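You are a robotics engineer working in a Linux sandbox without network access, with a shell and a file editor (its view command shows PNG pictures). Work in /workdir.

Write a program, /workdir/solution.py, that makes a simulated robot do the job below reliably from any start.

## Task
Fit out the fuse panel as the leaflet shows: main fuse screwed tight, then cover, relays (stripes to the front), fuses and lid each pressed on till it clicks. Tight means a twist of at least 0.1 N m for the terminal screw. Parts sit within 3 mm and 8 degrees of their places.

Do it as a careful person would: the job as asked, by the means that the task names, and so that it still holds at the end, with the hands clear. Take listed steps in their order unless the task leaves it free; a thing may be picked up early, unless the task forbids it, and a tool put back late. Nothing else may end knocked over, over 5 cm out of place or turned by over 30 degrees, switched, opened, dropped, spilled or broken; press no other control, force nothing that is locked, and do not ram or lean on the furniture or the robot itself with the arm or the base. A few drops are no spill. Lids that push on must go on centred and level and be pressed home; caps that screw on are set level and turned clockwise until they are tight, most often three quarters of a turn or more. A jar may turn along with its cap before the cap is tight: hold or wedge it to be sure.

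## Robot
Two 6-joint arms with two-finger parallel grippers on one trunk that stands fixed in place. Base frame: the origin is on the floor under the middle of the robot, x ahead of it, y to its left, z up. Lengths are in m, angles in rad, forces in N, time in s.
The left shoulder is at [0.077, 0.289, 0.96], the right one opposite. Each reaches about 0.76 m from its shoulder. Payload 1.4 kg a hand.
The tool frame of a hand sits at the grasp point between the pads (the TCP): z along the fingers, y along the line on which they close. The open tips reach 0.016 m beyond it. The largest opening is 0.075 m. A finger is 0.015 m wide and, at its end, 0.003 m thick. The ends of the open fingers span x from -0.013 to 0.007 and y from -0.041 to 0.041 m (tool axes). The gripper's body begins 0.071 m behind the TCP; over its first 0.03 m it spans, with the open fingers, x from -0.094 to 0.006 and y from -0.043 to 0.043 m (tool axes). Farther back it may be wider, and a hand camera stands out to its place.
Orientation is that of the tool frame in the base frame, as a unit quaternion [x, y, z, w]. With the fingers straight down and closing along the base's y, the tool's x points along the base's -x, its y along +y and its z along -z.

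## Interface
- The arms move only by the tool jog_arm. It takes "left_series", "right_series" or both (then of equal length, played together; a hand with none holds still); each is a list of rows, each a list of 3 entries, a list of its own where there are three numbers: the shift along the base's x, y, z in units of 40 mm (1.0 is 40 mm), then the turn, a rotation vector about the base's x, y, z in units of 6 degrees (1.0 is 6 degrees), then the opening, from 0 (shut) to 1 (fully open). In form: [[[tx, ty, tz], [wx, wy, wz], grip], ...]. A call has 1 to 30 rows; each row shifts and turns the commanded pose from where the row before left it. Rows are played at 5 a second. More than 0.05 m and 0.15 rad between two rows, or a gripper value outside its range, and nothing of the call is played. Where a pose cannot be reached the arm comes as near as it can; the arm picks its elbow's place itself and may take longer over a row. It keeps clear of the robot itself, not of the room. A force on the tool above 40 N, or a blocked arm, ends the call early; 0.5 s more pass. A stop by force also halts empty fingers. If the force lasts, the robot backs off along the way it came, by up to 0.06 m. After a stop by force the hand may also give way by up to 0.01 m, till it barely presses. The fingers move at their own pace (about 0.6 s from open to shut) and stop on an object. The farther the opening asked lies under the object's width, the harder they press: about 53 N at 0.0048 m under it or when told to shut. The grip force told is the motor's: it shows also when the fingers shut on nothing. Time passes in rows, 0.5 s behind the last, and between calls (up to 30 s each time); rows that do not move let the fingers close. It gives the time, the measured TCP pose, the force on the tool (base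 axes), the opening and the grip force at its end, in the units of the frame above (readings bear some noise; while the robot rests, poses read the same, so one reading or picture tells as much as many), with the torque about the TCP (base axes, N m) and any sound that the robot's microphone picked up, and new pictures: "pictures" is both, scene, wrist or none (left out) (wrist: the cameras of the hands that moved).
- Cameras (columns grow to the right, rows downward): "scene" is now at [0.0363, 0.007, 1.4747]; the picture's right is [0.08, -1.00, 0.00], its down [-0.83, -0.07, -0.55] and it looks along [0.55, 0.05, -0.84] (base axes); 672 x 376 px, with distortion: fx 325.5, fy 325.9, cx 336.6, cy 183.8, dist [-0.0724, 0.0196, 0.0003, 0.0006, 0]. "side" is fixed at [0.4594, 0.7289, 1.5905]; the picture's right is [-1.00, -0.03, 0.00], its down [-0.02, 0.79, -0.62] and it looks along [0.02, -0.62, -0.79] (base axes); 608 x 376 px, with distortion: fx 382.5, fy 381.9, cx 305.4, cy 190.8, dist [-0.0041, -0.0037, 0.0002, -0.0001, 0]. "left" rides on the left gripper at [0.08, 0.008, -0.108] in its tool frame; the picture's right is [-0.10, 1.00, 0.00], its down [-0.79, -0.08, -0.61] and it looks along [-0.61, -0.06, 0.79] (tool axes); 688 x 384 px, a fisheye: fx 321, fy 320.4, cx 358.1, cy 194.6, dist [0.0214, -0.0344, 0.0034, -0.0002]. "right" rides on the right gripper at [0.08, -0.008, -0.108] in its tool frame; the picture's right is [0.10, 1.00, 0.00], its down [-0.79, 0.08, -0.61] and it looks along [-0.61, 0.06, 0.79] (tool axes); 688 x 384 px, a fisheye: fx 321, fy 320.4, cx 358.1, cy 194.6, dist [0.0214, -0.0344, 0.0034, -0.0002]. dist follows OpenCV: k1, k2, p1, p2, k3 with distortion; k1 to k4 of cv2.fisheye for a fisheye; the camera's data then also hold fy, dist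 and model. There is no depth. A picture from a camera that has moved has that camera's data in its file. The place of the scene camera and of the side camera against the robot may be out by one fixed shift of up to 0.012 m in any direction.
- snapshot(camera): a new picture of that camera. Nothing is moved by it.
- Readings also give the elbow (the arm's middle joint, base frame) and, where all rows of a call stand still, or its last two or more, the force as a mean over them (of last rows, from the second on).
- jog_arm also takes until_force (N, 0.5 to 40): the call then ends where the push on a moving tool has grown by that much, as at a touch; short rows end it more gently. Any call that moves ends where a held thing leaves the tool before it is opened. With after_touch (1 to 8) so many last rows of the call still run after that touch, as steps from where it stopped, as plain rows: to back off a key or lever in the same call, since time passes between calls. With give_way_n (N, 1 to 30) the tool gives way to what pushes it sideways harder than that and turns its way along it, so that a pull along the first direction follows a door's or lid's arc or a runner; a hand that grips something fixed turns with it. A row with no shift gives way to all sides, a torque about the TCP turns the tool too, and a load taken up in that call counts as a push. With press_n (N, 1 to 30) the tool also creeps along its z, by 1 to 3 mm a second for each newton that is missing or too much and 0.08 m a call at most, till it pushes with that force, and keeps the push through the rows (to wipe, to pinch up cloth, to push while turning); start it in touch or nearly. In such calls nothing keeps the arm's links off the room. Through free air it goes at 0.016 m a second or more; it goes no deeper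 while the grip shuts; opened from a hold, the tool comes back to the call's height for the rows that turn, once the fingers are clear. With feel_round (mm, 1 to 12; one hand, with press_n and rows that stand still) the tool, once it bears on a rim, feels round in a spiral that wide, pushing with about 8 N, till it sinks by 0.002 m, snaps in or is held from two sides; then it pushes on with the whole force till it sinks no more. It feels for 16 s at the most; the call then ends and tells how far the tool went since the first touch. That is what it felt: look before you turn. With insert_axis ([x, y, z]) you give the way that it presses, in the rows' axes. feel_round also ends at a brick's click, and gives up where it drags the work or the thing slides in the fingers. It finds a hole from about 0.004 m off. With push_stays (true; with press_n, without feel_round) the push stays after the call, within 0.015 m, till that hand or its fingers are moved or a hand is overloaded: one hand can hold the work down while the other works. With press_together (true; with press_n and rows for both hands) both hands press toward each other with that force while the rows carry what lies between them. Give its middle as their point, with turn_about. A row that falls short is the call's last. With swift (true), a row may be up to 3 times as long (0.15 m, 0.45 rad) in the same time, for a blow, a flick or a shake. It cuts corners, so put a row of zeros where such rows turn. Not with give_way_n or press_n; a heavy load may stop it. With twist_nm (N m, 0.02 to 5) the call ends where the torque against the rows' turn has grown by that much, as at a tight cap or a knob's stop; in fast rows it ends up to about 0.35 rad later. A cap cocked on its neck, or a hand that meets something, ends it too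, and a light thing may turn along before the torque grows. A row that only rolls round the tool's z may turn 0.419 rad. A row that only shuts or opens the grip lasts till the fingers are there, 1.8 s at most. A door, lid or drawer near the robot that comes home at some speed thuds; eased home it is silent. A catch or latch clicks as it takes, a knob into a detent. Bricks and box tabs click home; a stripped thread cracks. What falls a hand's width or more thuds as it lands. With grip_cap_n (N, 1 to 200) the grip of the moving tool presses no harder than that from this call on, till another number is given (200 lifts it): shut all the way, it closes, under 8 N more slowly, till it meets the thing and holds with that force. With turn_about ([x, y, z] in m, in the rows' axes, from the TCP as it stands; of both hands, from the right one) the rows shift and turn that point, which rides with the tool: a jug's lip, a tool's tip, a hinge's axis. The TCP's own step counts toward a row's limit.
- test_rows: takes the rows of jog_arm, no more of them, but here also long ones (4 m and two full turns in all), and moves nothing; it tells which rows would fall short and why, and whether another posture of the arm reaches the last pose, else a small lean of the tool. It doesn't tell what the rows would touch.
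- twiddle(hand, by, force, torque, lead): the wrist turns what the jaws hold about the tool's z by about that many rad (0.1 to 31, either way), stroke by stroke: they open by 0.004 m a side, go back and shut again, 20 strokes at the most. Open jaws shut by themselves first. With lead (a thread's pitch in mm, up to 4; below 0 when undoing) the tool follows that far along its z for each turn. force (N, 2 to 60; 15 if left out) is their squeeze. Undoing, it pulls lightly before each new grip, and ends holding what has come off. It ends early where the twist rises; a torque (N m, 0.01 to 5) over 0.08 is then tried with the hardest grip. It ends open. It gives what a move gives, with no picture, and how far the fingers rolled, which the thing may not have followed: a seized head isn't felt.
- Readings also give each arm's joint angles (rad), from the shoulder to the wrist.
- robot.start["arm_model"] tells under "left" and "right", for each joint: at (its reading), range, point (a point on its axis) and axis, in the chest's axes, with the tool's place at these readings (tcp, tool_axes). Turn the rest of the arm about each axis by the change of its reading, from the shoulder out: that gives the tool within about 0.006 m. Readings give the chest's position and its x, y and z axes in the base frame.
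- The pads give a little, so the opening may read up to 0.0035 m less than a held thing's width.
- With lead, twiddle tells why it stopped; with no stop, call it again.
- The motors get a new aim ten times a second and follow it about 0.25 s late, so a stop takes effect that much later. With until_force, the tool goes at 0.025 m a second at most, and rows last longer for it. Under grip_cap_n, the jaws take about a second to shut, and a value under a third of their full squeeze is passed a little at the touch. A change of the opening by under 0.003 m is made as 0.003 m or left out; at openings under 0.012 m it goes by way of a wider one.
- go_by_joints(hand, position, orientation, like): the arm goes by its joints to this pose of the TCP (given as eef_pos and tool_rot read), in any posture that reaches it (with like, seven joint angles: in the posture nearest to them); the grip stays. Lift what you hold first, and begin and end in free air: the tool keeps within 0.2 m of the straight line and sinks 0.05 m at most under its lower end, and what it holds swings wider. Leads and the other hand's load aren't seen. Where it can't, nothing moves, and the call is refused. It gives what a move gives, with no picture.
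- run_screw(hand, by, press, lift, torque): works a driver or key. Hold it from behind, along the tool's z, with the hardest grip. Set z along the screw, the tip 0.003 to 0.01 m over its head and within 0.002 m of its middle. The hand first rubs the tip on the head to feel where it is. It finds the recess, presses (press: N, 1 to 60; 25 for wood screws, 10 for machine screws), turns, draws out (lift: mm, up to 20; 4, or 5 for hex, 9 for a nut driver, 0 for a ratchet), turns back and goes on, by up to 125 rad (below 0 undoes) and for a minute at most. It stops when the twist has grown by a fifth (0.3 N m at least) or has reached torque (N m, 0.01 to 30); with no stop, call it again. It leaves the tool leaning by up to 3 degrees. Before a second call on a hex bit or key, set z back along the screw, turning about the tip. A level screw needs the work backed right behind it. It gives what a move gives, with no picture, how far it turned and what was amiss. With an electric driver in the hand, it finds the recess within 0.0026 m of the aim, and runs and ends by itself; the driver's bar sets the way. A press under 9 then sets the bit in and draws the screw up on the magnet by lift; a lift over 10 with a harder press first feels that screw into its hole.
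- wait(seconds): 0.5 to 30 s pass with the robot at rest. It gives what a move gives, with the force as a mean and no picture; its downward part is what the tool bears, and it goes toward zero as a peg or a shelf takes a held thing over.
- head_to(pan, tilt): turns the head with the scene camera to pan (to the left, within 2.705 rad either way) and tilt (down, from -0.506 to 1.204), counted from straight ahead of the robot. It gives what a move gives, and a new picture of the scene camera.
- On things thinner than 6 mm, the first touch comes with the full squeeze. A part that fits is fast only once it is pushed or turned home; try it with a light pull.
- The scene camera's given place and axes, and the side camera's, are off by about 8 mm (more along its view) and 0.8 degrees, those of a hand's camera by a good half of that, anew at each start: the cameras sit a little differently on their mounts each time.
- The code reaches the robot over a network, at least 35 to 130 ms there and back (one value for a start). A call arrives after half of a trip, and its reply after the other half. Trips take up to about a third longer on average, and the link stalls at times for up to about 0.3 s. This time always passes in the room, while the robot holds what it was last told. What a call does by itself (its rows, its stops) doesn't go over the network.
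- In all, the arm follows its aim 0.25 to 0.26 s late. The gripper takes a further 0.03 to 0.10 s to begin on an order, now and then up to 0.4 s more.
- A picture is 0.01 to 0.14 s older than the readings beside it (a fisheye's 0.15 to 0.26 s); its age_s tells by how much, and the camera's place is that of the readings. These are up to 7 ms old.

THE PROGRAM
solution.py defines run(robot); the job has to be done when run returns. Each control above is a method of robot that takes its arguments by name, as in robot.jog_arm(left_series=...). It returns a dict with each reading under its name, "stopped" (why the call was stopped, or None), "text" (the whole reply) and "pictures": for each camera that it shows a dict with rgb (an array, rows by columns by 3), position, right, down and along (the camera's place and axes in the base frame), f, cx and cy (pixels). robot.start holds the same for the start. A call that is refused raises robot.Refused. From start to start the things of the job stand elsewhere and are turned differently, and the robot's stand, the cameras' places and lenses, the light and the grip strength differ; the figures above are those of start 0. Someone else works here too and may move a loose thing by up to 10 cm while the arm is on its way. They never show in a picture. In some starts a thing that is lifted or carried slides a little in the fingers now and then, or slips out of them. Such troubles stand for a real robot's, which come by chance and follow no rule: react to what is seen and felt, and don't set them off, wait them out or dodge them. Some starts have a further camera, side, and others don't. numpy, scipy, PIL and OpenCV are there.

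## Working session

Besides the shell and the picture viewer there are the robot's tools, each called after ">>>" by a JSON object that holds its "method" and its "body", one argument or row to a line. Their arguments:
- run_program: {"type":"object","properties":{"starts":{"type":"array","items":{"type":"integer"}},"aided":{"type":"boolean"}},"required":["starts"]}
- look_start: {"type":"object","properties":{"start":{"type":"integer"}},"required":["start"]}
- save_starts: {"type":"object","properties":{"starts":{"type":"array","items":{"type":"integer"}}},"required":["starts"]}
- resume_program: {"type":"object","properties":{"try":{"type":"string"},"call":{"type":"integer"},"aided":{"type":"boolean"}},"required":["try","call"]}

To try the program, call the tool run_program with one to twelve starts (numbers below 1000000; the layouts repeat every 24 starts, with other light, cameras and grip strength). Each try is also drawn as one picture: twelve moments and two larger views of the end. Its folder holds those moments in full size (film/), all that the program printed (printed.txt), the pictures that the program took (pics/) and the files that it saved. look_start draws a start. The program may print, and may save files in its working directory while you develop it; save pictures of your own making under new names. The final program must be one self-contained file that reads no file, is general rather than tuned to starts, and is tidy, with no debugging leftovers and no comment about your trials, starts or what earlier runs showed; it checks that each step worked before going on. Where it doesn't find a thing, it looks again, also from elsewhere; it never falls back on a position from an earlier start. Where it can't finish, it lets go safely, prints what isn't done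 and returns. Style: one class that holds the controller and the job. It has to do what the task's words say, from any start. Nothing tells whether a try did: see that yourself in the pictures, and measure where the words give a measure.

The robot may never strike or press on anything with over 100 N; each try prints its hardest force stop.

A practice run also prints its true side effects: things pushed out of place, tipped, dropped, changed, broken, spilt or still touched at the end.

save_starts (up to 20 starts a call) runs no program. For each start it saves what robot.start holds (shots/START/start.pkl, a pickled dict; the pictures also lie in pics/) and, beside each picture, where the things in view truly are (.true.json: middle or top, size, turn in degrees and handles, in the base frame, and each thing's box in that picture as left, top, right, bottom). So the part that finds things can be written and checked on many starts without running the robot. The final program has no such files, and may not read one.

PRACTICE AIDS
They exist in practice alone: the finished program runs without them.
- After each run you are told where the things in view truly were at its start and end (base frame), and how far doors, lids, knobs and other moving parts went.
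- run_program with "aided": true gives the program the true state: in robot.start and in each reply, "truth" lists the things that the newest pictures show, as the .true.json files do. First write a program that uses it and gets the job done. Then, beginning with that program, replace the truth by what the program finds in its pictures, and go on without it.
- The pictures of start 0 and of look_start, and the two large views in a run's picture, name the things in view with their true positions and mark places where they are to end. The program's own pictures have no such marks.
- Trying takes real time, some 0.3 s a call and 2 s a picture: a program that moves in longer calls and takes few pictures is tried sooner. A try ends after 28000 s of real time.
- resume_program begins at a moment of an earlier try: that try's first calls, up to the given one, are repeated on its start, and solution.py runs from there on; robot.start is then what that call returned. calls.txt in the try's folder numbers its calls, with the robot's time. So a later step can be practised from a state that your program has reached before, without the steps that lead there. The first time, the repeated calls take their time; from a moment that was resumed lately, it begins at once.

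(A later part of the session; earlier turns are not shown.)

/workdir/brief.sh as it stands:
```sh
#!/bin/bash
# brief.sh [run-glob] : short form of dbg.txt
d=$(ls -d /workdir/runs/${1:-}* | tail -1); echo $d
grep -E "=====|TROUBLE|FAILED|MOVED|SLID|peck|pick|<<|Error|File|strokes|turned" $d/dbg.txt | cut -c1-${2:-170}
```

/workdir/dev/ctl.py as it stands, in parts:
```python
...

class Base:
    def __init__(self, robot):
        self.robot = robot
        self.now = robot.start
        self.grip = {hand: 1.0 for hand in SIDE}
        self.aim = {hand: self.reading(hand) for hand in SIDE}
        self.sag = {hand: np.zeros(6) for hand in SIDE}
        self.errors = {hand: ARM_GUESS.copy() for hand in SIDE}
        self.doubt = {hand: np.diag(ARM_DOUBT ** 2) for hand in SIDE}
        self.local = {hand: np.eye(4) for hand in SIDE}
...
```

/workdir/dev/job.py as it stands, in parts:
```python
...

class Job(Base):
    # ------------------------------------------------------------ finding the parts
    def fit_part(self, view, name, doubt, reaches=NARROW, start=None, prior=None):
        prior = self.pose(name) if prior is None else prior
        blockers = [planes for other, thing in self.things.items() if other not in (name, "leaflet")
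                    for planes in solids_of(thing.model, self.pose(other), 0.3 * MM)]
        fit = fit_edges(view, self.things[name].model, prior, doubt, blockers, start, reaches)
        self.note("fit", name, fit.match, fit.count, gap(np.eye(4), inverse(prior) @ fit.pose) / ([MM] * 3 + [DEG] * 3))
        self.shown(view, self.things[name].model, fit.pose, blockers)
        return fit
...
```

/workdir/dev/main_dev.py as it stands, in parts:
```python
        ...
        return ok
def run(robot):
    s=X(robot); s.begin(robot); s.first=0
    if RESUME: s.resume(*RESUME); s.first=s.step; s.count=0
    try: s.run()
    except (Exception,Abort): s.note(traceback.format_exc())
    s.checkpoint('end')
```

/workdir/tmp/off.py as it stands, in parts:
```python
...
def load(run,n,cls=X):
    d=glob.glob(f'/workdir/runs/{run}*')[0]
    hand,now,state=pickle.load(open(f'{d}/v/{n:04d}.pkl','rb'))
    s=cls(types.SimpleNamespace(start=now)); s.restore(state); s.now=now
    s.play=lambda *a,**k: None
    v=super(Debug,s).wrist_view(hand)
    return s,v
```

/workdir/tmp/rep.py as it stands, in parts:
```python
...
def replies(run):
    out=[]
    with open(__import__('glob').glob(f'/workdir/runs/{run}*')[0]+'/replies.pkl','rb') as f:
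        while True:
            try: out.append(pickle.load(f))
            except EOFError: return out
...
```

```bash
cd /workdir; sed -n 401,900p dev/job.py
```

```text
        at = self.held(hand).at
        return pushing(hand, self.as_read(hand, pose @ inverse(at)), at[:3, 3], (0, 0, -force))

    def height(self, hand, seat):
        """How far the held thing is over its seat."""
        off = gap(np.eye(4), inverse(seat) @ self.pose(self.held(hand).name))
        self.note("off seat", off[:3] / MM, off[3:] / DEG, "F", np.array(self.now[f"{hand}_contact_force"]), self.now["t"])
        return off[2]

    def line_up(self, hand, root, seat, heights):
        """Brings the held thing over a seat on root, nearer and nearer, looking at both each time."""
        name = self.held(hand).name
        for k, height in enumerate(heights):
            goal = raised(self.pose(root) @ seat, height) @ inverse(self.things[name].at)
            if k == 0 and np.linalg.norm(gap(self.tool(hand), goal)[:2]) > 0.01:
                self.travel(hand, goal, look=True)
            else:
                self.move(hand, goal, 0.01, look=True)
            self.sight(hand, root)
            self.check_hold(hand)
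            self.height(hand, self.pose(root) @ seat)
        return self.pose(root) @ seat

    def seen_off(self, hand, root, place):
        """The held thing's shift from place as the camera shows it: under load the readings are no guide."""
        local = self.local[hand]
        self.sight(hand, root, learn=False)
        self.height(hand, self.pose(root) @ place)
        off, self.local[hand] = (inverse(self.pose(root) @ place) @ self.pose(self.held(hand).name))[:3, 3], local
        return off

    def enter(self, hand, root, seat):
        """Lowers the held thing into its seat on root. Where it meets the rim, it is lifted and tried at the next likely spot."""
        name = self.held(hand).name
        size = kind(name)
        spots = np.mgrid[-6:6.1:0.25, -6:6.1:0.25].reshape(2, -1).T * MM
        axes = turn((0, 0, heading_of(inverse(self.things[name].at))))[:2, :2]
        left = np.ones(len(spots))
        for attempt in range(3 if size is KINDS["screw"] else 2):
            place = self.line_up(hand, root, seat, (size.hover, size.entry + 3.5 * MM)[attempt > 0:])
            odds = (1 + ((spots @ axes / (size.stray + 2 * MM * self.things[name].slid, 0.9 * MM)) ** 2).sum(1)) ** -2
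            self.trim(hand, 0.6)
            lead = np.zeros(2)
            for peck in range(6):
                spot = spots[(odds * left).argmax()]
                rim = raised(place @ flat(*(spot + lead)), size.entry)
                rows = [(6, 0), (6, 0), (3.5, 0)] * (peck > 0) + [(1.5, 0), (-0.5, 0), (-2.5, 0), (-2.5, 3), (-2.5, 6)]
                self.play(hand, [self.holding(hand, raised(rim, height * MM), force) for height, force in rows], look=True)
                off = self.seen_off(hand, root, seat)
                self.note("peck", spot / MM, lead / MM, off / MM, self.held_truth(hand))
                if off[2] < size.entry - 1.4 * MM:
                    return self.pose(root) @ seat
                for tried, weight in ((off[:2], 0.92), (spot, 0.45)):
                    left *= 1 - weight * np.exp(-(np.linalg.norm(spots - tried, axis=1) / size.play) ** 4)
                lead += np.clip(0.7 * (spot - off[:2]), -MM, MM)
            self.play(hand, [self.holding(hand, raised(rim, 8 * MM))])
        raise Trouble(f"the {name} does not go into its place")

    def release(self, hand, on, pose, look=False):
        name = self.held(hand).name
        self.attach(name, on, pose)
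        self.set_opening(hand, min(self.opening(hand) + (6.5 if kind(name) is KINDS["screw"] else 10) * MM, FULL_OPENING))
        self.move(hand, raised(self.tool(hand), kind(name).depth + 8 * MM), 0.01, trim=1, look=look)

    def set_down(self, hand, on, at):
        """Puts the held thing on the table, or into a holder."""
        thing = self.held(hand)
        if on in (None, "panel"):
            self.travel(hand, raised(self.pose(on) @ at, 0.02) @ inverse(thing.at), look=True)
            if on:
                self.sight(hand, on)
            self.check_hold(hand)
            self.move(hand, raised(self.pose(on) @ at, -5 * MM) @ inverse(thing.at), 4 * MM, until_force=7)
            self.height(hand, self.pose(on) @ at)
            self.trim(hand, 1)
            thing.found = thing.askew = False
        else:
            if thing.name == "driver":
                forward = at @ flat(yaw=heading_of(inverse(thing.at)))
                self.line_up(hand, on, forward @ flat(-0.05) @ inverse(forward) @ at, (0.048,))
            place = self.enter(hand, on, at)
            heights = np.linspace(kind(thing.name).entry - 5 * MM, -MM, 5)
            self.play(hand, [self.holding(hand, raised(place, height)) for height in heights], until_force=12)
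            entry = kind(thing.name).entry
            if self.height(hand, place) > (entry / 2 if thing.name == "driver" else max(entry / 2, entry - 3 * MM)):
                raise Trouble(f"the {thing.name} sticks in the {on}")
        self.release(hand, on, self.pose(on) @ at)

    def fetch(self, name, seats):
        """Takes the thing so that it can go on one of the panel's seats, and tells with which hand and on which."""
        thing = self.things[name]
        for _ in range(8):
            if thing.on in SIDE and thing.goal.final:
                seat = thing.goal.at
                if not name.startswith("screw"):
                    # Should the rest go amiss, the next attempt puts the part back and takes it anew.
                    thing.goal = SimpleNamespace(final=False, on=thing.home[0], at=thing.home[1])
                return thing.on, seat
            if thing.on in SIDE:
                self.set_down(thing.on, thing.goal.on, thing.goal.at)
            if thing.lost:
                self.find_again(name)
            if not self.things[self.root(name)].found:
                self.overlook(self.root(name))
            places = [self.pose("panel") @ seat for seat in seats]
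            # A thing that lies askew is first set down where it comes to rest level.
            plan = self.plan_stopover(name, places) if thing.askew else None
            direct = plan is None and self.plan(name, self.pose(name), places)
            plan = plan or direct or self.plan_stopover(name, places)
            if plan is None:
                break
            holder = "panel" if direct else plan.holder
            thing.goal = SimpleNamespace(final=bool(direct), on=holder, at=inverse(self.pose(holder)) @ plan.seat)
            self.pick(name, plan)
        raise Trouble(f"no grasp takes the {name} to its place")

    def press(self, hand, aim, point, limit):
        """Pushes down with a point of the tool, harder and harder, until a click is heard or the force is at its limit."""
        for force in range(14, 90, 7):
            stopped = self.clicked or self.play(hand, [pushing(hand, aim, point, (0, 0, -f)) for f in (force - 4, force)], 1)
            self.force(hand, f"press {force}")
            if stopped or self.clicked or self.now[f"{hand}_contact_force"][2] > limit:
                break
        self.play(hand, [aim])

    def press_with_tips(self, hand, name):
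        """Presses on the top of a thing with shut fingers until it clicks."""
        tool, top = self.tool(hand), self.pose(name) @ flat(z=kind(name).top)
        top = flat(*top[:3, 3]) @ pinch(0, 0, heading_of(tool), tilt_of(tool))
        self.grip[hand] = 0.0
        self.move(hand, raised(top, 0.014), trim=1, still=3, look=True)
        self.locate(self.wrist_view(hand), "panel", [name])
        self.move(hand, raised(top, 2 * MM), 4 * MM)
        self.press(hand, self.as_read(hand, top), CORNER, 35)
        self.move(hand, raised(top, 0.025), 0.01, trim=0)

    def click_in(self, name, seats):
        hand, seat = self.fetch(name, seats)
        size, self.clicked = kind(name), False
        place = self.enter(hand, "panel", seat)
        self.play(hand, [self.holding(hand, raised(place, height), 4) for height in np.linspace(size.entry - 5 * MM, 0, 4)])
        self.press(hand, self.holding(hand, place), self.things[name].at[:3, 3], 27)
        if not self.clicked and self.seen_off(hand, "panel", seat)[2] > size.entry - 1.4 * MM:
            raise Trouble(f"the {name} is not in its place")
        self.release(hand, "panel", place)
        self.things[name].found = True
        if not self.clicked:
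            self.press_with_tips(hand, name)
        if not self.clicked:
            raise Trouble(f"the {name} did not click")
        self.things[name].fast = True

    # ------------------------------------------------------------ the main fuse and its screws
    def lay_main_fuse(self):
        hand, seat = self.fetch("main fuse", both_ways(0, -113, 14.3))
        place = self.enter(hand, "panel", seat)
        self.play(hand, [self.holding(hand, raised(place, -0.5 * MM), force) for force in (3, 0)])
        self.release(hand, "panel", place, look=True)
        fit = self.fit_part(self.sight(hand, "panel"), "main fuse", spread(np.array([2, 2, 1.5]), np.array([3, 3, 3])))
        off = gap(self.pose("main fuse"), fit.pose)
        self.note("LAID", off[:3] / MM, off[3:] / DEG, fit.match)
        self.things["main fuse"].found = fit.match < 0.55 or (np.abs(off[:3]).max() < 3 * MM and np.abs(off[3:]).max() < 8 * DEG)
        if not self.things["main fuse"].found:
            raise Trouble("the main fuse does not lie on its posts")

    def start_screw(self, name, post):
        hand, seat = self.fetch(name, [raised(post, THREAD) @ flat(yaw=yaw * DEG) for yaw in range(0, 360, 15)])
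        place = self.enter(hand, "panel", seat)
        self.play(hand, [self.holding(hand, raised(place, height * MM)) for height in (1, -1)])
        boxes, at = self.obstacles(), self.things[name].at
        turned = list(itertools.takewhile(
            lambda pose: self.reachable(hand, pose @ inverse(at)) > 0.05 and self.clearance(hand, [pose @ inverse(at)], 0.016, boxes) > 0,
            (place @ flat(yaw=-yaw * DEG) for yaw in range(8, 57, 8))))
        self.note("start turn", len(turned) * 8)
        self.play(hand, [self.holding(hand, raised(pose, -1.5 * MM)) for pose in turned], 1)
        self.height(hand, place)
        self.release(hand, "panel", place, look=True)
        self.sight(hand, "panel")
        rise = self.seen_rise(hand, post)
        if rise is not None and rise < 2 * MM:
            raise Trouble(f"the {name} does not stand in its post")

    def stroke_room(self, hand, at, post):
        """The lowest and highest yaw of the driver, held as at says, that the arm reaches over a post."""
        axis, boxes = self.pose("panel") @ raised(post, HEAD), self.obstacles(["driver"])
        away = axis[:3, 3] - arm_base(hand)
        middle = np.arctan2(away[1], away[0]) - heading_of(axis @ inverse(at))

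        def free(yaw):
            tool = axis @ flat(yaw=yaw) @ inverse(at)
            return self.reachable(hand, raised(tool, 0.005)) > 0.07 and self.clearance(hand, [tool], 0.034, boxes) > 0

        return [middle + sign * 4 * DEG * len(list(itertools.takewhile(free, middle + sign * np.arange(4, 65, 4) * DEG))) for sign in (-1, 1)]

    def fetch_driver(self):
        driver = self.things["driver"]
        for _ in range(4):
            if driver.on in SIDE:
                return driver.on
            if driver.lost:
                self.find_again("driver")
            if not self.things["stand"].found:
                self.overlook("stand")
            pose, options = self.pose("driver"), []
            for option in self.grasps("driver", pose, range(30, 71, 5)):
                if self.clearance(option.hand, [pose @ option.grasp], option.opening, self.obstacles(["driver"])) > 0:
                    sweep = min(np.ptp(self.stroke_room(option.hand, inverse(option.grasp), post)) for post in POSTS)
                    options.append((4 * min(sweep, 104 * DEG) + min(sweep, 120 * DEG) / 2 + min(option.margin, 0.4) / 2 - option.tilt, option))
            if options:
                self.pick("driver", max(options, key=lambda option: option[0])[1])
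        raise Trouble("no grasp takes the screwdriver")

    def twist(self, hand):
        """The torque with which the screw resists the driver."""
        force = self.now.get(f"{hand}_mean force", self.now[f"{hand}_contact_force"])
        return self.now[f"{hand}_ft_torque"][2] + np.cross(self.tool(hand)[:3, 3] - self.pose("driver")[:3, 3], force)[2]

    def seen_rise(self, hand, post):
        """How far a screw stands up from the copper tab on its post, by how much of the tab it hides; None if none shows."""
        view, tab = self.wrist_view(hand), self.pose("panel") @ post
        spots = np.mgrid[-7:7.1:0.5, -7.5:7.6:0.5, :1].reshape(3, -1).T * MM
        pixels = project(view, carry(tab, spots))
        solids = solids_of(self.assembly("panel", ["screw 0", "screw 1"]), self.pose("panel"), 0.1 * MM)
        shown = in_picture(view, pixels) & ~hidden(view.pose[:3, 3], carry(tab, spots), solids)
        if shown.sum() < 300:
            return None
        red, _, blue = ((sample(view.rgb, pixels[None, shown])[0] + 4) / table_colour(view)).T
        copper = np.clip((red - blue) / (red + blue), -0.1, 0.25)
        slope = carry(inverse(tab), view.pose[:3, 3]) - spots[shown]
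        slope, spots = slope[:, :2] / slope[:, 2:], spots[shown, :2] / MM

        def covers(low, high, radius):
            height = np.clip(-(spots * slope).sum(1) / (slope ** 2).sum(1), low, high)
            return np.clip(radius - np.linalg.norm(spots + height[:, None] * slope, axis=1) + 0.5, 0, 1)

        # Blur and shade make the screw look somewhat taller and its travel shorter than they are.
        rises = np.arange(-1, 10, 0.2)
        fits = [np.corrcoef(-copper, np.max([covers(rise + 2, rise + 4, 5.2), covers(rise, rise + 2, 4), covers(0, rise, 2.7)], 0))[0, 1]
                for rise in rises]
        self.note("rise", rises[np.argmax(fits)], max(fits), self.screw_truth())
        return (rises[np.argmax(fits)] - 1.1) / 0.78 * MM if max(fits) > 0.75 else None

    def stray(self, hand):
        """By how much the held thing truly lies off the place where the hand's aim should have put it."""
        thing = self.held(hand)
        self.sight(hand, "panel", learn=False)
        self.check_hold(hand)
        return gap(true_tool(hand, self.aim[hand], self.errors[hand]) @ thing.at, self.pose(thing.name))

    def tighten(self, name, post):
        """Runs a screw down in quarter turns: the leaning hand swings round it, lifts the tip and swings back."""
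        hand, driver = self.fetch_driver(), self.things["driver"]
        low, high = self.stroke_room(hand, driver.at, post)
        last, middle, first = yaws = (low + high) / 2 + np.array([-0.5, 0, 0.5]) * STROKE
        rise = (inverse(post) @ self.things[name].at)[2, 3]
        self.note("strokes", (high - low) / DEG, "from", heading_of(flat(yaw=first) @ inverse(self.things["driver"].at)) / DEG)

        def tip(yaw, height, force=0.0):
            """Under load the hand also draws back or pushes on, to undo what the driver has pivoted in the fingers."""
            stray = np.array([np.interp(yaw, yaws, column) for column in strays.T])
            draw = np.clip(0.7 * (tilt_of(driver.at) - driver.tilt) / DEG, -3, 3) * min((first - yaw) / (30 * DEG), 1) * (force > 5) * MM
            ahead = turn((0, 0, heading_of(inverse(driver.at))))[:, 0]
            spot = self.pose("panel") @ raised(post, rise + HEAD + height * MM) @ flat(yaw=yaw) @ frame(-draw * ahead)
            return self.holding(hand, self.local[hand] @ nudged(spot, -stray), force)

        def back(yaw, height=4.5):
            return [tip(y, height) for y in (yaw, *eased(yaw, first, 7))] + [tip(first, 3), tip(first, 1.5)]

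        self.line_up(hand, "panel", raised(post, rise + HEAD) @ flat(yaw=first), (0.02, 0.011))
        self.trim(hand, 0.5)
        strays = np.tile(self.stray(hand), (3, 1))
        rises, weight = [], self.now[f"{hand}_contact_force"][2]
        for k in (1, 0):
            self.play(hand, [tip(yaw, 10) for yaw in eased(yaws[k + 1], yaws[k], 6)], look=True)
            with contextlib.suppress(Trouble):
                strays[:k + 1] = self.stray(hand)
        idle = [self.twist(hand)]
        self.play(hand, back(last, 8), look=True, swift=True)
        while len(rises) < 16 or rises[-16] - rise > 0.8 * MM:
            rises.append(rise)
            for attempt in range(3):
                error = self.stray(hand) - strays[2]
                self.note("hover", len(rises) - 1, error[:3] / MM, "tilt", np.arccos(-self.things["driver"].at[2, 2]) / DEG, self.screw_truth())
                if self.now[f"{hand}_contact_force"][2] > weight + 4.5:
                    error[2] = min(error[2], 0)
                strays[2] += 0.6 * error
                if np.linalg.norm(error[:2]) < 2 * MM and abs(error[2]) < 2.5 * MM:
                    break
                self.play(hand, back(first - 15 * DEG)[::3], look=True, swift=True)
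            seen = self.seen_rise(hand, post)
            rise = rise if seen is None else np.clip(0.7 * rise + 0.3 * seen, 0, THREAD + MM)
            path = np.linspace(first - 2 * DEG, last, 17)[1:] if rise < 1.1 * MM else eased(first - 2 * DEG, last, 9)
            turning = [tip(first - 1 * DEG, -1), tip(first - 2 * DEG, -2.5, 3)] + [tip(yaw, -2.5, 7.5) for yaw in path]
            stopped = self.play(hand, turning, swift=True, twist_nm=0.15)
            self.check_grip(hand)
            yaw = middle + wrap(yaw_of(inverse(self.pose("panel")) @ self.pose("driver")) - middle) if stopped else last
            height = self.height(hand, self.pose("panel") @ raised(post, HEAD + rise))
            self.note("turned", (first - yaw) / DEG, "twist", self.twist(hand), height / MM)
            if height < -8 * MM and seen is None:
                self.play(hand, [tip(yaw, height) for height in (0, 6, 12, 18)])
                raise Trouble(f"the screwdriver does not meet the {name}")
            for nudge in range(14 if stopped else 0):
                twist = self.twist(hand) - np.median(idle)
                if twist >= TIGHT or yaw < last - 4 * DEG or (nudge > 3 and twist < 0.08):
                    break
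                yaw -= 2.5 * DEG
                self.play(hand, [tip(yaw, -2.5, 8)], 2)
                self.note("twist", self.twist(hand), self.height(hand, self.pose("panel") @ raised(post, HEAD)), self.screw_truth())
            twist, rise = self.twist(hand) - np.median(idle), max(rise - 0.23 * MM * (height < 0), 0)
            idle.append(self.twist(hand))
            yaw += (2.5 + 4 * max(twist, 0)) * DEG
            if twist >= TIGHT and rise < 1.5 * MM:
                self.play(hand, [tip(yaw, height) for height in (-2.5, -2.5, 1, 6, 12, 18)])
                self.note("lifted", self.screw_truth())
                self.things[name].at = post
                return
            self.things[name].at = raised(post, rise)
            self.play(hand, [tip(yaw, -1)] * (2 if twist > 0.1 else 0) + back(yaw), look=True, swift=True)
        raise Trouble(f"the {name} does not get tight")

    # ------------------------------------------------------------ the job
    def get_ready(self):
        self.survey()
        for hand in SIDE:
            self.find_mount(hand)

    def put_driver_back(self):
        driver = self.things["driver"]
        if driver.on != "stand":
            hand = self.fetch_driver()
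            self.set_down(hand, "stand", flat(0, 0, 6 * MM, yaw_of(driver.home[1])))

    def next_of(self, word, colour):
        parts = [thing for name, thing in self.things.items()
                 if name.startswith(word + " ") and name[-1].isdigit() and colour_of(thing.model) == colour and not thing.fast]
        return min(parts, key=lambda thing: thing.on == word + " rack").name

    def click_next(self, word, colour, seats):
        self.click_in(self.next_of(word, colour), seats)

    def steps(self):
        yield "finding the parts", self.get_ready
        yield "laying the main fuse", self.lay_main_fuse
        for k in (0, 1):
            yield f"starting screw {k}", partial(self.start_screw, f"screw {k}", POSTS[k])
        for k in (0, 1):
            yield f"tightening screw {k}", partial(self.tighten, f"screw {k}", POSTS[k])
        yield "putting the screwdriver back", self.put_driver_back
        yield "the cover", partial(self.click_in, "cover", both_ways(0, -113, 0))
        for colour, x, y in RELAY_PLACES:
            yield f"a {colour} relay", partial(self.click_next, "relay", colour, both_ways(x, y, 0)[:1])
        for colour, x, y in FUSE_PLACES:
            yield f"a {colour} fuse", partial(self.click_next, "fuse", colour, both_ways(x, y, 0))
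        yield "the lid", partial(self.click_in, "lid", both_ways(0, 0, -8.4))

    def recover(self, afresh):
        """Lifts the hands into free air and looks the table over again. Afresh, a held thing is put back first."""
        for hand in SIDE:
            tool, thing = self.tool(hand), self.held(hand)
            if tool[2, 3] < TABLE + 0.12:
                self.move(hand, raised(tool, 0.035), 8 * MM, trim=1)
            if thing:
                self.check_grip(hand)
                if afresh or thing.home[0] and not self.things[thing.home[0]].found:
                    self.survey()
                if afresh:
                    self.set_down(hand, *thing.home)
        if not any(map(self.held, SIDE)):
            self.survey()

    def attempt(self, label, step):
        for count in range(5):
            try:
                if count:
                    self.recover(count == 2)
                step()
                return True
            except Exception as trouble:
                print(f"{label}: {trouble}")
                self.note("TROUBLE", label, trouble, "" if isinstance(trouble, Trouble) else __import__("traceback").format_exc())
        return False

    def let_go(self, hand):
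        """Puts what the hand holds back where it came from, or else on a free spot of the table."""
        thing = self.held(hand)
        spots = (pose for poses in self.free_spots(thing.name) for pose in poses if self.reachable(hand, pose @ inverse(thing.at)) > 0.05)
        for place in [thing.home] + [(None, pose) for pose in itertools.islice(spots, 2)]:
                if self.held(hand):
                    self.move(hand, raised(self.tool(hand), 0.03), 8 * MM, trim=1)
                    self.set_down(hand, *place)

    def run(self):
        steps = list(self.steps())
        while steps and self.attempt(*steps[0]):
            del steps[0]
        for hand in filter(self.held, SIDE):
            self.let_go(hand)
        for hand in SIDE:
                self.park(hand)
        print("Not done: " + ", ".join(label for label, _ in steps) if steps else "The fuse panel is fitted out.")
```

```bash
cd /workdir; cat > build.py <<'EOF'
"""Merges dev/{core,models,ctl,job}.py into one file without the development hooks."""
import ast, re, sys
DEBUG={'note','shown','force','height'}
def strip(path):
    src=open(path).read(); tree=ast.parse(src); lines=src.split('\n'); drop=set()
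    for node in ast.walk(tree):
        if isinstance(node,ast.FunctionDef) and node.name in('note','shown'):
            drop|=set(range(node.lineno,node.end_lineno+2))
        elif isinstance(node,ast.ClassDef) and node.name=='Trouble':
            drop|=set(range(node.lineno,node.end_lineno+3))
        elif isinstance(node,ast.ImportFrom) and node.names[0].name=='*':
            drop.add(node.lineno)
        elif isinstance(node,ast.Expr) and isinstance(node.value,ast.Call) and isinstance(node.value.func,ast.Attribute) \
                and isinstance(node.value.func.value,ast.Name) and node.value.func.value.id=='self' and node.value.func.attr in DEBUG:
            drop|=set(range(node.lineno,node.end_lineno+1))
    return '\n'.join(l for i,l in enumerate(lines,1) if i not in drop).strip('\n')
core,models,ctl,job=(strip(f'dev/{n}.py') for n in('core','models','ctl','job'))
ctl_head,ctl_body=ctl.split('class Base:\n'); job_head,job_body=job.split('class Job(Base):\n')
HEAD='''"""Fits out a fuse panel: main fuse and its two screws, cover, four relays, eight fuses and the lid.

The scene camera finds the things roughly. The hands' cameras then fit edge models to them, which also
teaches how far each arm truly lies from its readings. Every step is checked, and tried again if need be.
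"""
'''
text=HEAD+core+'\n\n\n'+models+'\n\n\n'+ctl_head.strip('\n')+'\n'+job_head.strip('\n')+'\n\n\n'+'class FusePanelJob:\n    """Holds the robot, what is known of its arms and of the things, and the steps of the job."""\n\n'+ctl_body+'\n\n'+job_body+'\n\n\ndef run(robot):\n    FusePanelJob(robot).run()\n'
text=text.replace('Trouble','RuntimeError')
ast.parse(text)
open(sys.argv[1] if len(sys.argv)>1 else 'final.py','w').write(text)
print(len(text.split('\n')),'lines')
EOF
python build.py final.py; python -m pyflakes final.py 2>&1 | head; python -c "import final"; grep -n "note\|truth\|shown(" final.py | head; sed -n 625,665p final.py
```

```text
1710 lines
python3.13: No module named pyflakes
    cores = [box(24, 24, (63, 91)), box(30, 13, (66, 89)), box(13, 30, (66, 89)), box(18, 18, (43, 63)), box(4.1, 4.1, (4, 43))]
    return model(marks=seams, plain=cores, shell=[box(32, 32, (43, 95)), box(2, 2, (0, 4))],
                 contour=np.vstack([*handle, *shaft])[:, :9], spots=painted("red", box(16, 16, (92, 92)), (3, 3, 1), 2))


def leaflet_model():
    sheet = joined((frame(rotation=turn((0, 22 * DEG, 0))), model(plain=[box((0, 60), 440, (0, 340))])))
    sheet.spots = painted("white", box((5, 5), 410, 0), (1, 12, 1)) + painted("table", box((-12, -12), 410, 0), (1, 12, 1))
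    sheet.spots += painted("white", box((20, 70), 415, 0), (3, 2, 1), 0.5) + painted("table", box((0, 50), 480, 0), (3, 2, 1), 0.5)
    return sheet


CAMERA_MOUNT = {"right": frame((0.0800, -0.0077, -0.1070), turn((-0.534, -0.484, 1.4157))),
                "left": frame((0.0800, 0.0078, -0.1060), turn((-0.496, -0.547, 1.6020)))}
JITTER = spread(0.8, 0.17)
FUSE_RACK = (("orange", "green", "orange", "yellow"), ("yellow", "blue", "green", "red"))
RELAY_RACK = (("white", "blue"), ("white", "brown"))
CORNER = np.array([6, 0, 17.3]) * MM


def sizes(sides, play=0.7, stray=1.2, **millimetres):
    return SimpleNamespace(sides=sides, play=play * MM, stray=stray * MM, **{key: value * MM for key, value in millimetres.items()})


# For each kind of part: from how many sides it can be taken, its width there, its top and foot, how deep the fingers
# take it, the heights over its seat at which it first hovers and at which it sticks if amiss, its play in the seat,
# and how far it may stray along the fingers unseen.
KINDS = {
    "main": sizes(2, width=18.6, top=10.5, foot=-3.8, depth=9, hover=25, entry=2.7),
    "screw": sizes(24, width=11.0, top=4.5, foot=-11.5, depth=7.4, hover=25, entry=6, play=1.1, stray=3.2),
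    "driver": sizes(4, width=33.8, top=95, foot=0, depth=35, hover=50, entry=33.5),
    "cover": sizes(2, width=28.8, top=29.3, foot=0, depth=15, hover=38, entry=17),
    "relay": sizes(4, width=27.5, top=26, foot=-11, depth=14, hover=32, entry=11),
    "fuse": sizes(2, width=8.7, top=21.8, foot=-12.5, depth=13, hover=32, entry=12.5),
    "lid": sizes(2, width=69.4, top=63.9, foot=0, depth=13, hover=48, entry=8.4),
}

# The places on the panel, as the leaflet shows them.
POSTS = [flat(x * MM, -113 * MM, 15.3 * MM) for x in (25.4, -25.4)]
RELAY_PLACES = [("blue", 24, -24), ("white", 24, -70), ("white", -24, -24), ("brown", -24, -70)]
FUSE_PLACES = [("green", 24, 112), ("yellow", 24, 81), ("red", 24, 50), ("orange", 24, 19),
```

>>> {"method": "run_program", "body": {
  "starts": [45]
}}

```text
start 45: the program ran to its end; ended at 629 s after 217 calls; force stops 0; side effects: none; picture: runs/055_start45/film.png
truly, at the start (base frame, m): main fuse middle [0.471, -0.193, 0.763], turned -78.0 degrees; green fuse middle [0.393, 0.253, 0.771], turned -113.0 degrees; yellow fuse middle [0.364, 0.305, 0.771], turned -113.0 degrees; red fuse middle [0.321, 0.206, 0.771], turned -113.0 degrees; orange fuse middle [0.379, 0.22, 0.771], turned -113.0 degrees; blue fuse middle [0.349, 0.272, 0.771], turned -113.0 degrees; orange fuse middle [0.408, 0.286, 0.771], turned -113.0 degrees; yellow fuse middle [0.365, 0.187, 0.771], turned -113.0 degrees; green fuse middle [0.335, 0.239, 0.771], turned -113.0 degrees; blue relay middle [0.368, -0.297, 0.773], turned -164.0 degrees; white relay middle [0.302, -0.253, 0.773], turned -74.0 degrees; white relay middle [0.352, -0.239, 0.773], turned -74.0 degrees; brown relay middle [0.318, -0.311, 0.773], turned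 16.0 degrees; terminal screw middle [0.462, -0.254, 0.76], turned -78.0 degrees; terminal cover middle [0.518, -0.351, 0.755], turned -66.0 degrees; fuse panel lid middle [0.612, 0.342, 0.772], turned -118.0 degrees
truly, at the end (base frame, m): main fuse middle [0.465, -0.103, 0.787], turned -91.0 degrees; green fuse middle [0.393, 0.253, 0.771], turned -113.0 degrees; yellow fuse middle [0.364, 0.305, 0.771], turned -113.0 degrees; red fuse middle [0.321, 0.206, 0.771], turned -113.0 degrees; orange fuse middle [0.379, 0.22, 0.771], turned -113.0 degrees; blue fuse middle [0.349, 0.272, 0.771], turned -113.0 degrees; orange fuse middle [0.408, 0.286, 0.771], turned -113.0 degrees; yellow fuse middle [0.365, 0.187, 0.771], turned -113.0 degrees; green fuse middle [0.335, 0.239, 0.771], turned -113.0 degrees; blue relay middle [0.368, -0.297, 0.773], turned -164.0 degrees; white relay middle [0.302, -0.253, 0.773], turned -74.0 degrees; white relay middle [0.352, -0.239, 0.773], turned -74.0 degrees; brown relay middle [0.318, -0.311, 0.773], turned 16.0 degrees; terminal screw middle [0.439, -0.103, 0.782], turned 88.0 degrees; terminal screw middle [0.491, -0.103, 0.782], turned -100.0 degrees; terminal cover middle [0.518, -0.351, 0.755], turned -66.0 degrees
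tightening screw 1: the driver has left the fingers
tightening screw 1: the driver is lost
tightening screw 1: the driver is lost
tightening screw 1: the driver is lost
tightening screw 1: the driver is lost
```

```bash
cd /workdir; ./brief.sh 055_start45 200 | grep -v "turned 98" | tail -n 120
```

```text
/workdir/runs/055_start45
[0] ===== 0 finding the parts 0.00 cpu 0.64
[7] ===== 1 laying the main fuse 15.50 cpu 4.27
[12] pick main fuse right tilt 15.00 heading 11.92 margin 0.88
[20] peck [0.00 0.00] [0.00 0.00] [ 0.21 -0.14 -0.22] 
[23] ===== 2 starting screw 0 53.00 cpu 12.02
[23] pick screw 0 right tilt 15.00 heading 12.50 margin 0.83
[31] peck [0.00 0.00] [0.00 0.00] [0.20 0.13 0.41] 
[35] ===== 3 starting screw 1 75.80 cpu 15.49
[35] pick screw 1 right tilt 15.00 heading 12.19 margin 0.93
[43] peck [0.00 0.00] [0.00 0.00] [0.36 0.39 2.07] 
[47] ===== 4 tightening screw 0 99.20 cpu 19.38
[48] pick driver right tilt 30.00 heading -61.58 margin 0.84
[53] strokes 128.00 from 71.21
[113]    << jog_arm 322.00 stopped in row 15 (right hand): the torque grew by the amount asked; the commanded pose is now the measured one stopped in row 15 (right hand): the torque grew by the amount
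[113] turned 72.88 twist -0.0098 -4.15
[120] ===== 5 tightening screw 1 331.20 cpu 47.76
[120] strokes 128.00 from 73.75
[178]    << jog_arm 514.90 stopped in row 4 (right hand): the torque grew by the amount asked; the commanded pose is now the measured one stopped in row 4 (right hand): the torque grew by the amount a
[178] turned 1.39 twist 0.0375 -1.37
[196]    << jog_arm 568.60 stopped in row 7 (right hand): the held thing left the tool; the commanded pose is now the measured one stopped in row 7 (right hand): the held thing left the tool; the comm
[197] TROUBLE tightening screw 1 the driver has left the fingers 
[202] TROUBLE tightening screw 1 the driver is lost 
[207] TROUBLE tightening screw 1 the driver is lost 
[212] TROUBLE tightening screw 1 the driver is lost 
[217] TROUBLE tightening screw 1 the driver is lost 
[217] FAILED (5, 'tightening screw 1')
  File "solution.py", line 24, in run
  File "/workdir/dev/job.py", line 795, in run
  File "solution.py", line 19, in attempt
    if not ok: s.note('FAILED',label); s.tell(''); raise Abort('failed')
```

View /workdir/runs/055_start45/film.png

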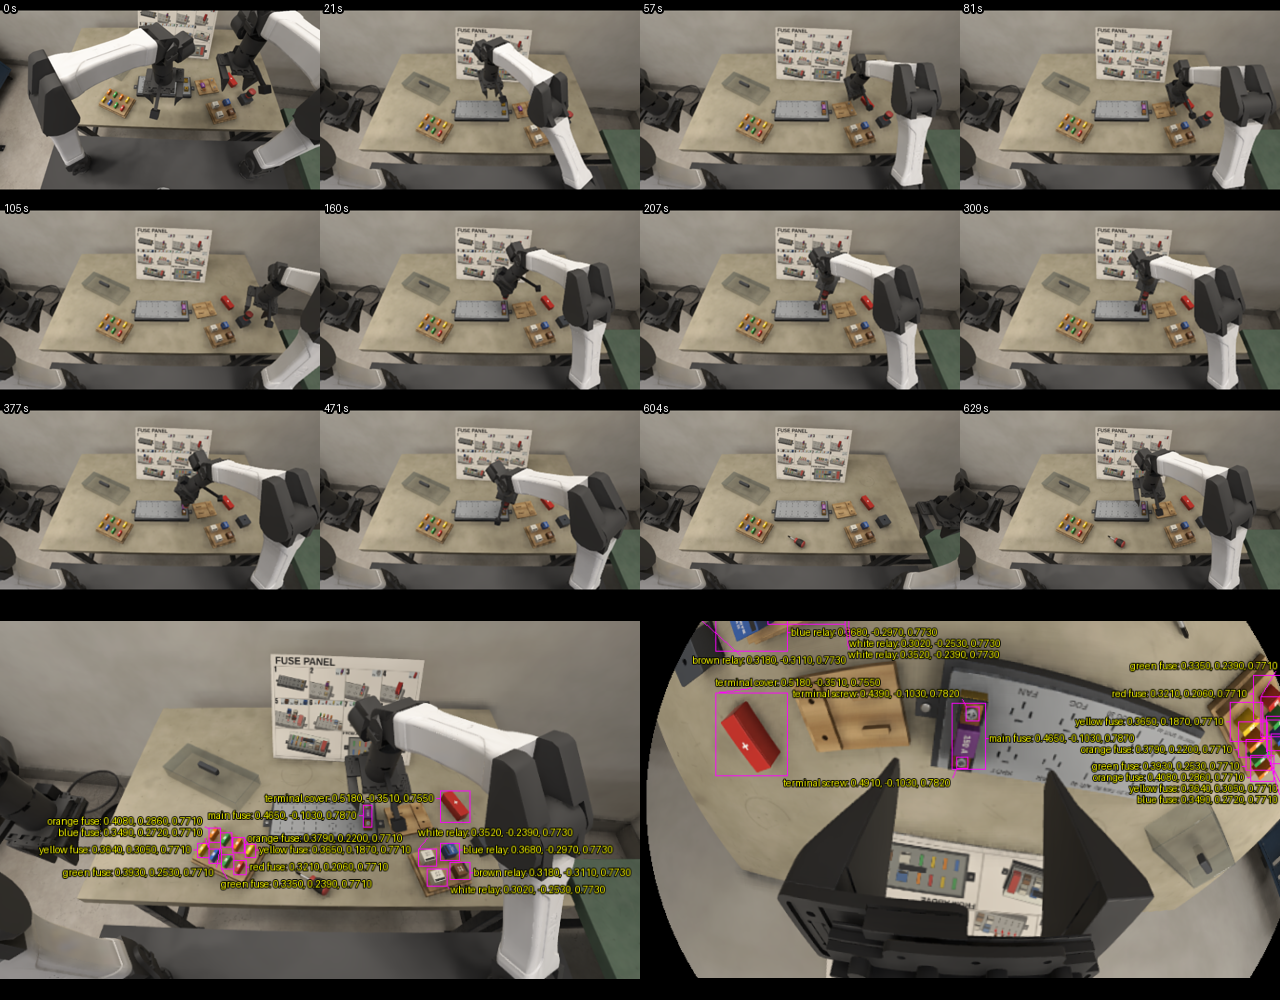

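```bash
cd /workdir; cat tight.sh; ./tight.sh 055_start45 | cut -c1-170 | tail -n 75; grep -n "^\[19[0-7]\]" runs/055_start45/dbg.txt | cut -c1-260
```

```text
#!/bin/bash
d=$(ls -d /workdir/runs/${1:-}* | tail -1); python3 - $d <<'P'
import sys,re
out=[];prev=None
for l in open(sys.argv[1]+'/dbg.txt'):
    if re.search(r'=====.*(tight|driver)|TROUBLE|SLID|FELT|Error|File|strokes|lifted|\] twist',l): out.append('\n'+l.strip()[:150]+'\n')
    m=re.search(r'hover (\d+) \[(.*?)\] tilt \S+ (.*)',l)
    if m:
        T=eval(m[3]); e=[float(x) for x in m[2].split()]
        if prev and len(prev)==len(T): d=max(((a[0]-b[0]+5)%360-5 for a,b in zip(prev,T))); 
        else: d=0
        prev=T; out.append(f'{d:.0f}°' + ('!' if max(map(abs,e))>2 else '')+' ')
    m=re.search(r'\] rise (\S+)',l)
    if m: out.append(f'r{float(m[1]):.1f} ')
    m=re.search(r'turned (\S+) twist (\S+) (\S+)',l)
    if m: out.append(f'h{float(m[3]):.1f}| ')
print(''.join(out).replace('\n\n','\n'))
P
r5.0 r4.4 
[47] ===== 4 tightening screw 0 99.20 cpu 19.38
[53] strokes 128.00 from 71.21
0°! 0°! 0° r6.2 h-3.6| 0° r6.2 h-3.4| 0° r5.6 h-6.3| 0° r5.6 h-6.0| 0° r5.6 h-6.2| 0° r5.2 h-4.1| 0° r4.8 h-4.1| 0° r5.2 h-3.9| 0° r5.0 h-3.8| 0° r4.6 h-3.5| 0° r4.4 h-3.
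[114] twist 0.11 -0.0050 []
[115] twist 0.25 -0.0049 []
[116] twist 0.29 -0.0048 []
[117] twist 0.28 -0.0049 []
[118] twist 0.28 -0.0049 []
[119] twist 0.37 -0.0051 []
[120] lifted []
[120] ===== 5 tightening screw 1 331.20 cpu 47.76
[120] strokes 128.00 from 73.75
0° r6.4 h-5.5| 0° r6.2 h-3.6| 0° r5.8 h-5.9| 0° r5.6 h-3.8| 0° r5.4 h-3.3| 0° r5.4 h-3.2| 0° r5.0 h-5.3| 0° r4.8 h-4.9| 0° r4.8 h-6.0| 0° r4.0 h-2.9| 0° r4.2 h-3.3| 0° r4
[179] twist -0.0042 -0.0019 []
[180] twist 0.0174 -0.0018 []
[181] twist -0.0414 -0.0019 []
[182] twist 0.0597 -0.0019 []
0°! 0° r1.8 h-2.2| 0° r0.4 h-4.4| 0° r1.0 h-3.9| 0° r0.4 h-2.5| 0° r0.6 h-3.8| 0° r0.8 h-2.4| 
[197] TROUBLE tightening screw 1 the driver has left the fingers
[202] TROUBLE tightening screw 1 the driver is lost
[207] TROUBLE tightening screw 1 the driver is lost
[212] TROUBLE tightening screw 1 the driver is lost
[217] TROUBLE tightening screw 1 the driver is lost
File "solution.py", line 24, in run
File "/workdir/dev/job.py", line 795, in run
File "solution.py", line 19, in attempt

641:[190] locate panel 0.80 233 [ 0.12  0.01 -0.09] [-0.12 -0.02  0.06]
642:[190]    shift 0.33
643:[190] fit driver 0.81 142 [ 0.01  0.98 -0.06  0.73  0.00 -0.06]
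644:[190] hover 30 [ 0.21 -0.07  0.31] tilt 38.11 []
645:[190] rise 0.40 0.95 []
646:[191] off seat [-1.98 -1.95 -2.46] [  -0.67   -0.89 -115.21] F [-1.40 -2.70  6.80] 551.50
647:[191] turned 98.00 twist 0.0159 -2.46
648:[192] locate panel 0.78 249 [ 0.79 -0.72 -0.34] [-0.17 -0.03 -0.03]
649:[192]    shift 0.76
650:[192] fit driver 0.79 142 [ 0.29 -0.90 -0.02 -0.52 -0.17 -0.05]
651:[192] hover 31 [ 0.13 -1.02  0.06] tilt 38.63 []
652:[192] rise 0.60 0.85 []
653:[193] off seat [-1.27  1.07 -3.80] [  -0.28   -0.24 -115.34] F [0.10 0.20 2.30] 558.90
654:[193] turned 98.00 twist 0.0212 -3.80
655:[194] locate panel 0.77 235 [-0.08  0.65  0.20] [-0.10 -0.01  0.11]
656:[194]    shift 0.89
657:[194] fit driver 0.80 143 [ 0.23  0.45 -0.19  0.40 -0.16 -0.11]
658:[194] hover 32 [-0.47 -0.38 -1.06] tilt 38.23 []
659:[194] rise 0.80 0.92 []
660:[195] off seat [-1.00 -3.85 -2.39] [  -0.84   -1.20 -115.53] F [-1.00 -2.40  4.30] 566.30
661:[195] turned 98.00 twist 0.0176 -2.39
662:[196]    << jog_arm 568.60 stopped in row 7 (right hand): the held thing left the tool; the commanded pose is now the measured one stopped in row 7 (right hand): the held thing left the tool; the commanded pose is now the measured one
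663:[197] TROUBLE tightening screw 1 the driver has left the fingers 
664:[197] travel room 85.32 lift 0
```

```bash
cd /workdir; grep -E "hover|turned|off seat|rise|<<|hold|shut" runs/055_start45/dbg.txt | awk -F'[][]' '$2>=48' | cut -c1-150 | sed -n '1,20p;130,330p' | grep -v "off seat" | cut -c1-110 | head -n 190; python - <<'EOF'
import pickle
f=open('/workdir/runs/055_start45/replies.pkl','rb')
R=[]
while True:
    try: R.append(pickle.load(f))
    except EOFError: break
for n,k,kw,r in R:
    if n in (50,51,52,53,60,100,150,170,176,177,178,179,183,184,185,190,194,195,196,197): print(n,k,r['t'],r['right_opening'],r['right_finger_force'],r['right_contact_force'],r['right_ft_torque'])
print([r for n,k,kw,r in R if n==196][0]['text'])
EOF
```

```text
[52] shut t 123.00 tip [ -60.02 -424.12   34.49] F [-0.32 -0.18  1.61] M [ 0.05  0.06 -0.02] open 33.00 51.80
[52] hold driver [1.42 0.30 0.02] [0.07 0.14 0.01]
[58] hover 0 [-2.84  9.92 -6.68] tilt 29.37 []
[59] hover 0 [-0.19  4.63 -2.63] tilt 29.30 []
[60] hover 0 [-0.82  1.82 -0.45] tilt 29.42 []
[60] rise 6.20 0.94 []
[61] turned 98.00 twist 0.0655 -3.57
[62] hover 1 [-1.52  0.53 -1.03] tilt 29.33 []
[62] rise 6.20 0.96 []
[63] turned 98.00 twist 0.0249 -3.36
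[64] hover 2 [-0.84  0.01 -0.83] tilt 29.63 []
[64] rise 5.60 0.95 []
[65] turned 98.00 twist 0.0569 -6.32
[66] hover 3 [-0.39 -0.41  0.71] tilt 29.70 []
[66] rise 5.60 0.95 []
[128] turned 98.00 twist 0.0234 -3.56
[129] hover 2 [-0.20  0.98 -0.27] tilt 32.93 []
[129] rise 5.80 0.95 []
[130] turned 98.00 twist 0.0262 -5.88
[131] hover 3 [0.28 0.28 0.65] tilt 32.85 []
[131] rise 5.60 0.96 []
[132] turned 98.00 twist 0.0110 -3.79
[133] hover 4 [ 0.52 -0.26 -0.22] tilt 32.91 []
[133] rise 5.40 0.97 []
[134] turned 98.00 twist 0.0618 -3.34
[135] hover 5 [ 0.30 -0.11  0.06] tilt 33.25 []
[135] rise 5.40 0.95 []
[136] turned 98.00 twist 0.0437 -3.19
[137] hover 6 [-0.48 -0.43 -0.18] tilt 33.39 []
[137] rise 5.00 0.96 []
[138] turned 98.00 twist 0.0442 -5.30
[139] hover 7 [ 0.13  0.47 -0.38] tilt 33.37 []
[139] rise 4.80 0.95 []
[140] turned 98.00 twist 0.0044 -4.94
[141] hover 8 [0.68 1.21 0.01] tilt 33.31 []
[141] rise 4.80 0.94 []
[142] turned 98.00 twist 0.0241 -6.02
[143] hover 9 [-1.18 -0.36 -0.70] tilt 33.37 []
[143] rise 4.00 0.96 []
[144] turned 98.00 twist 0.0443 -2.86
[145] hover 10 [0.54 0.60 0.91] tilt 33.76 []
[145] rise 4.20 0.93 []
[146] turned 98.00 twist 0.0549 -3.30
[147] hover 11 [-1.04 -0.34 -0.90] tilt 33.84 []
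[147] rise 4.00 0.95 []
[148] turned 98.00 twist 0.0325 -2.85
[149] hover 12 [ 0.52 -0.38  0.23] tilt 34.41 []
[149] rise 3.60 0.91 []
[150] turned 98.00 twist 0.0413 -3.55
[151] hover 13 [-0.27  0.44 -0.48] tilt 34.39 []
[151] rise 3.80 0.94 []
[152] turned 98.00 twist 0.0369 -3.03
[153] hover 14 [ 0.05 -0.87  0.67] tilt 34.79 []
[153] rise 3.80 0.93 []
[154] turned 98.00 twist 0.0273 -5.09
[155] hover 15 [0.45 0.15 0.06] tilt 34.84 []
[155] rise 3.80 0.91 []
[156] turned 98.00 twist 0.0356 -5.45
[157] hover 16 [ 0.39 -0.45 -0.31] tilt 34.76 []
[157] rise 3.60 0.91 []
[158] turned 98.00 twist 0.0673 -3.73
[159] hover 17 [-0.22 -0.27 -1.49] tilt 35.56 []
[159] rise 3.20 0.93 []
[160] turned 98.00 twist 0.0161 -3.07
[161] hover 18 [ 0.17 -0.05 -0.16] tilt 35.78 []
[161] rise 3.40 0.94 []
[162] turned 98.00 twist 0.0216 -5.86
[163] hover 19 [0.24 0.27 0.78] tilt 35.92 []
[163] rise 3.00 0.94 []
[164] turned 98.00 twist 0.0480 -3.43
[165] hover 20 [-0.60  0.19 -0.36] tilt 36.51 []
[165] rise 2.80 0.93 []
[166] turned 98.00 twist 0.0006 -4.53
[167] hover 21 [ 0.99 -0.37  0.02] tilt 36.54 []
[167] rise 3.20 0.92 []
[168] turned 98.00 twist 0.0014 -3.67
[169] hover 22 [ 0.64  0.05 -0.13] tilt 36.98 []
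[169] rise 2.80 0.93 []
[170] turned 98.00 twist 0.0116 -3.30
[171] hover 23 [ 0.16 -0.77  1.45] tilt 37.28 []
[171] rise 2.60 0.93 []
[172] turned 98.00 twist 0.0311 -3.12
[173] hover 24 [ 0.02  1.19 -0.65] tilt 37.89 []
[173] rise 2.80 0.93 []
[174] turned 98.00 twist 0.0021 -5.39
[175] hover 25 [-0.38 -0.15 -0.09] tilt 37.73 []
[175] rise 2.00 0.93 []
[176] turned 98.00 twist 0.0408 -3.30
[177] hover 26 [ 0.27 -0.51 -0.15] tilt 38.49 []
[177] rise 2.00 0.90 []
[178]    << jog_arm 514.90 stopped in row 4 (right hand): the torque grew by the amount asked; the commanded p
[178] turned 1.39 twist 0.0375 -1.37
[183] hover 27 [ 1.86 -1.03  2.31] tilt 38.67 []
[184] hover 27 [ 0.48 -1.48 -0.11] tilt 38.74 []
[184] rise 1.80 0.89 []
[185] turned 98.00 twist 0.0066 -2.20
[186] hover 28 [0.51 0.70 0.04] tilt 39.17 []
[186] rise 0.40 0.95 []
[187] turned 98.00 twist 0.0211 -4.39
[188] hover 29 [-0.52  0.31 -0.81] tilt 38.83 []
[188] rise 1.00 0.93 []
[189] turned 98.00 twist 0.0342 -3.91
[190] hover 30 [ 0.21 -0.07  0.31] tilt 38.11 []
[190] rise 0.40 0.95 []
[191] turned 98.00 twist 0.0159 -2.46
[192] hover 31 [ 0.13 -1.02  0.06] tilt 38.63 []
[192] rise 0.60 0.85 []
[193] turned 98.00 twist 0.0212 -3.80
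[194] hover 32 [-0.47 -0.38 -1.06] tilt 38.23 []
[194] rise 0.80 0.92 []
[195] turned 98.00 twist 0.0176 -2.39
[196]    << jog_arm 568.60 stopped in row 7 (right hand): the held thing left the tool; the commanded pose is 
50 jog_arm 120.4 0.045 0.0 [-0.6, -0.1, 0.0] [0.01, -0.01, -0.02]
51 jog_arm 122.0 0.045 0.1 [-0.4, 0.2, 1.0] [0.02, 0.04, 0.01]
52 jog_arm 123.0 0.033 51.8 [0.5, -0.3, 3.5] [0.05, 0.06, -0.02]
53 jog_arm 124.6 0.0333 52.0 [1.1, -0.7, -2.4] [-0.02, -0.04, 0.01]
60 jog_arm 148.1 0.0331 51.7 [-1.1, -0.2, -1.8] [0.01, -0.01, 0.01]
100 jog_arm 273.4 0.033 52.2 [-0.4, 0.8, -1.0] [0.0, 0.04, 0.0]
150 jog_arm 425.1 0.033 51.8 [-1.4, -2.2, 6.6] [-0.05, -0.02, 0.05]
170 jog_arm 490.8 0.0329 51.3 [-1.3, -2.1, 5.9] [-0.01, 0.08, 0.02]
176 jog_arm 510.4 0.0328 52.4 [-2.0, -1.5, 9.0] [0.04, 0.16, 0.05]
177 jog_arm 513.3 0.0326 52.3 [1.6, 1.5, -1.4] [-0.03, 0.04, 0.0]
178 jog_arm 514.9 0.0326 51.8 [-1.8, -0.1, -1.5] [0.05, 0.01, 0.03]
179 jog_arm 516.1 0.0326 51.4 [0.3, 0.1, 7.9] [-0.11, 0.13, 0.0]
183 jog_arm 522.7 0.0326 52.1 [-0.4, -0.3, -0.4] [0.02, -0.01, 0.01]
184 jog_arm 524.6 0.0326 51.8 [-2.4, -0.6, -0.9] [-0.02, -0.01, -0.03]
185 jog_arm 529.2 0.0325 52.1 [0.0, -0.8, 6.8] [0.01, 0.05, 0.01]
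190 jog_arm 546.9 0.0322 51.7 [-1.0, 0.0, -0.6] [0.02, 0.0, -0.03]
194 jog_arm 561.8 0.0319 52.0 [1.0, 0.0, -1.3] [-0.01, 0.07, 0.0]
195 jog_arm 566.3 0.0319 52.1 [-1.0, -2.4, 4.3] [-0.02, -0.04, 0.03]
196 jog_arm 568.6 0.0 36.5 [0.6, 0.6, 0.6] [-0.02, 0.01, 0.01]
197 jog_arm 569.6 0.041 0.0 [0.1, -0.2, -0.8] [0.01, 0.03, 0.01]
t: 568.6
left_eef_pos: [0.2519, 0.4695, 0.972]
left_tool_rot: [0.0, 1.0, 0.002, 0.002]
left_contact_force: [0.4, -0.9, 1.0]
left_ft_torque: [-0.02, 0.01, -0.03]
left_opening: 0.04
left_finger_force: 0.0
left_joint angles: [-0.623, 0.066, 0.0, 1.789, 1.283, 1.571, -0.623]
left_elbow: [0.0901, 0.3221, 1.223]
right_eef_pos: [0.4437, -0.0919, 0.8966]
right_tool_rot: [-0.432, 0.834, 0.157, 0.305]
right_contact_force: [0.6, 0.6, 0.6]
right_ft_torque: [-0.02, 0.01, 0.01]
right_opening: 0.0
right_finger_force: 36.5
right_joint angles: [0.41, 0.297, 0.0, 1.923, 0.297, 1.232, -0.436]
right_elbow: [0.1491, -0.2609, 1.212]
right joints allow a turn about the tool's z of: [2.618, -1.571]
chest position: [-0.0001, 0.0001, 0.9596]
chest axes: [[1.0, 0.0, 0.0], [0.0, 1.0, 0.0], [0.0, 0.0, 1.0]]
head pan, tilt: [0.002, 0.948]
stopped in row 7 (right hand): the held thing left the tool; the commanded pose is now the measured one
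```

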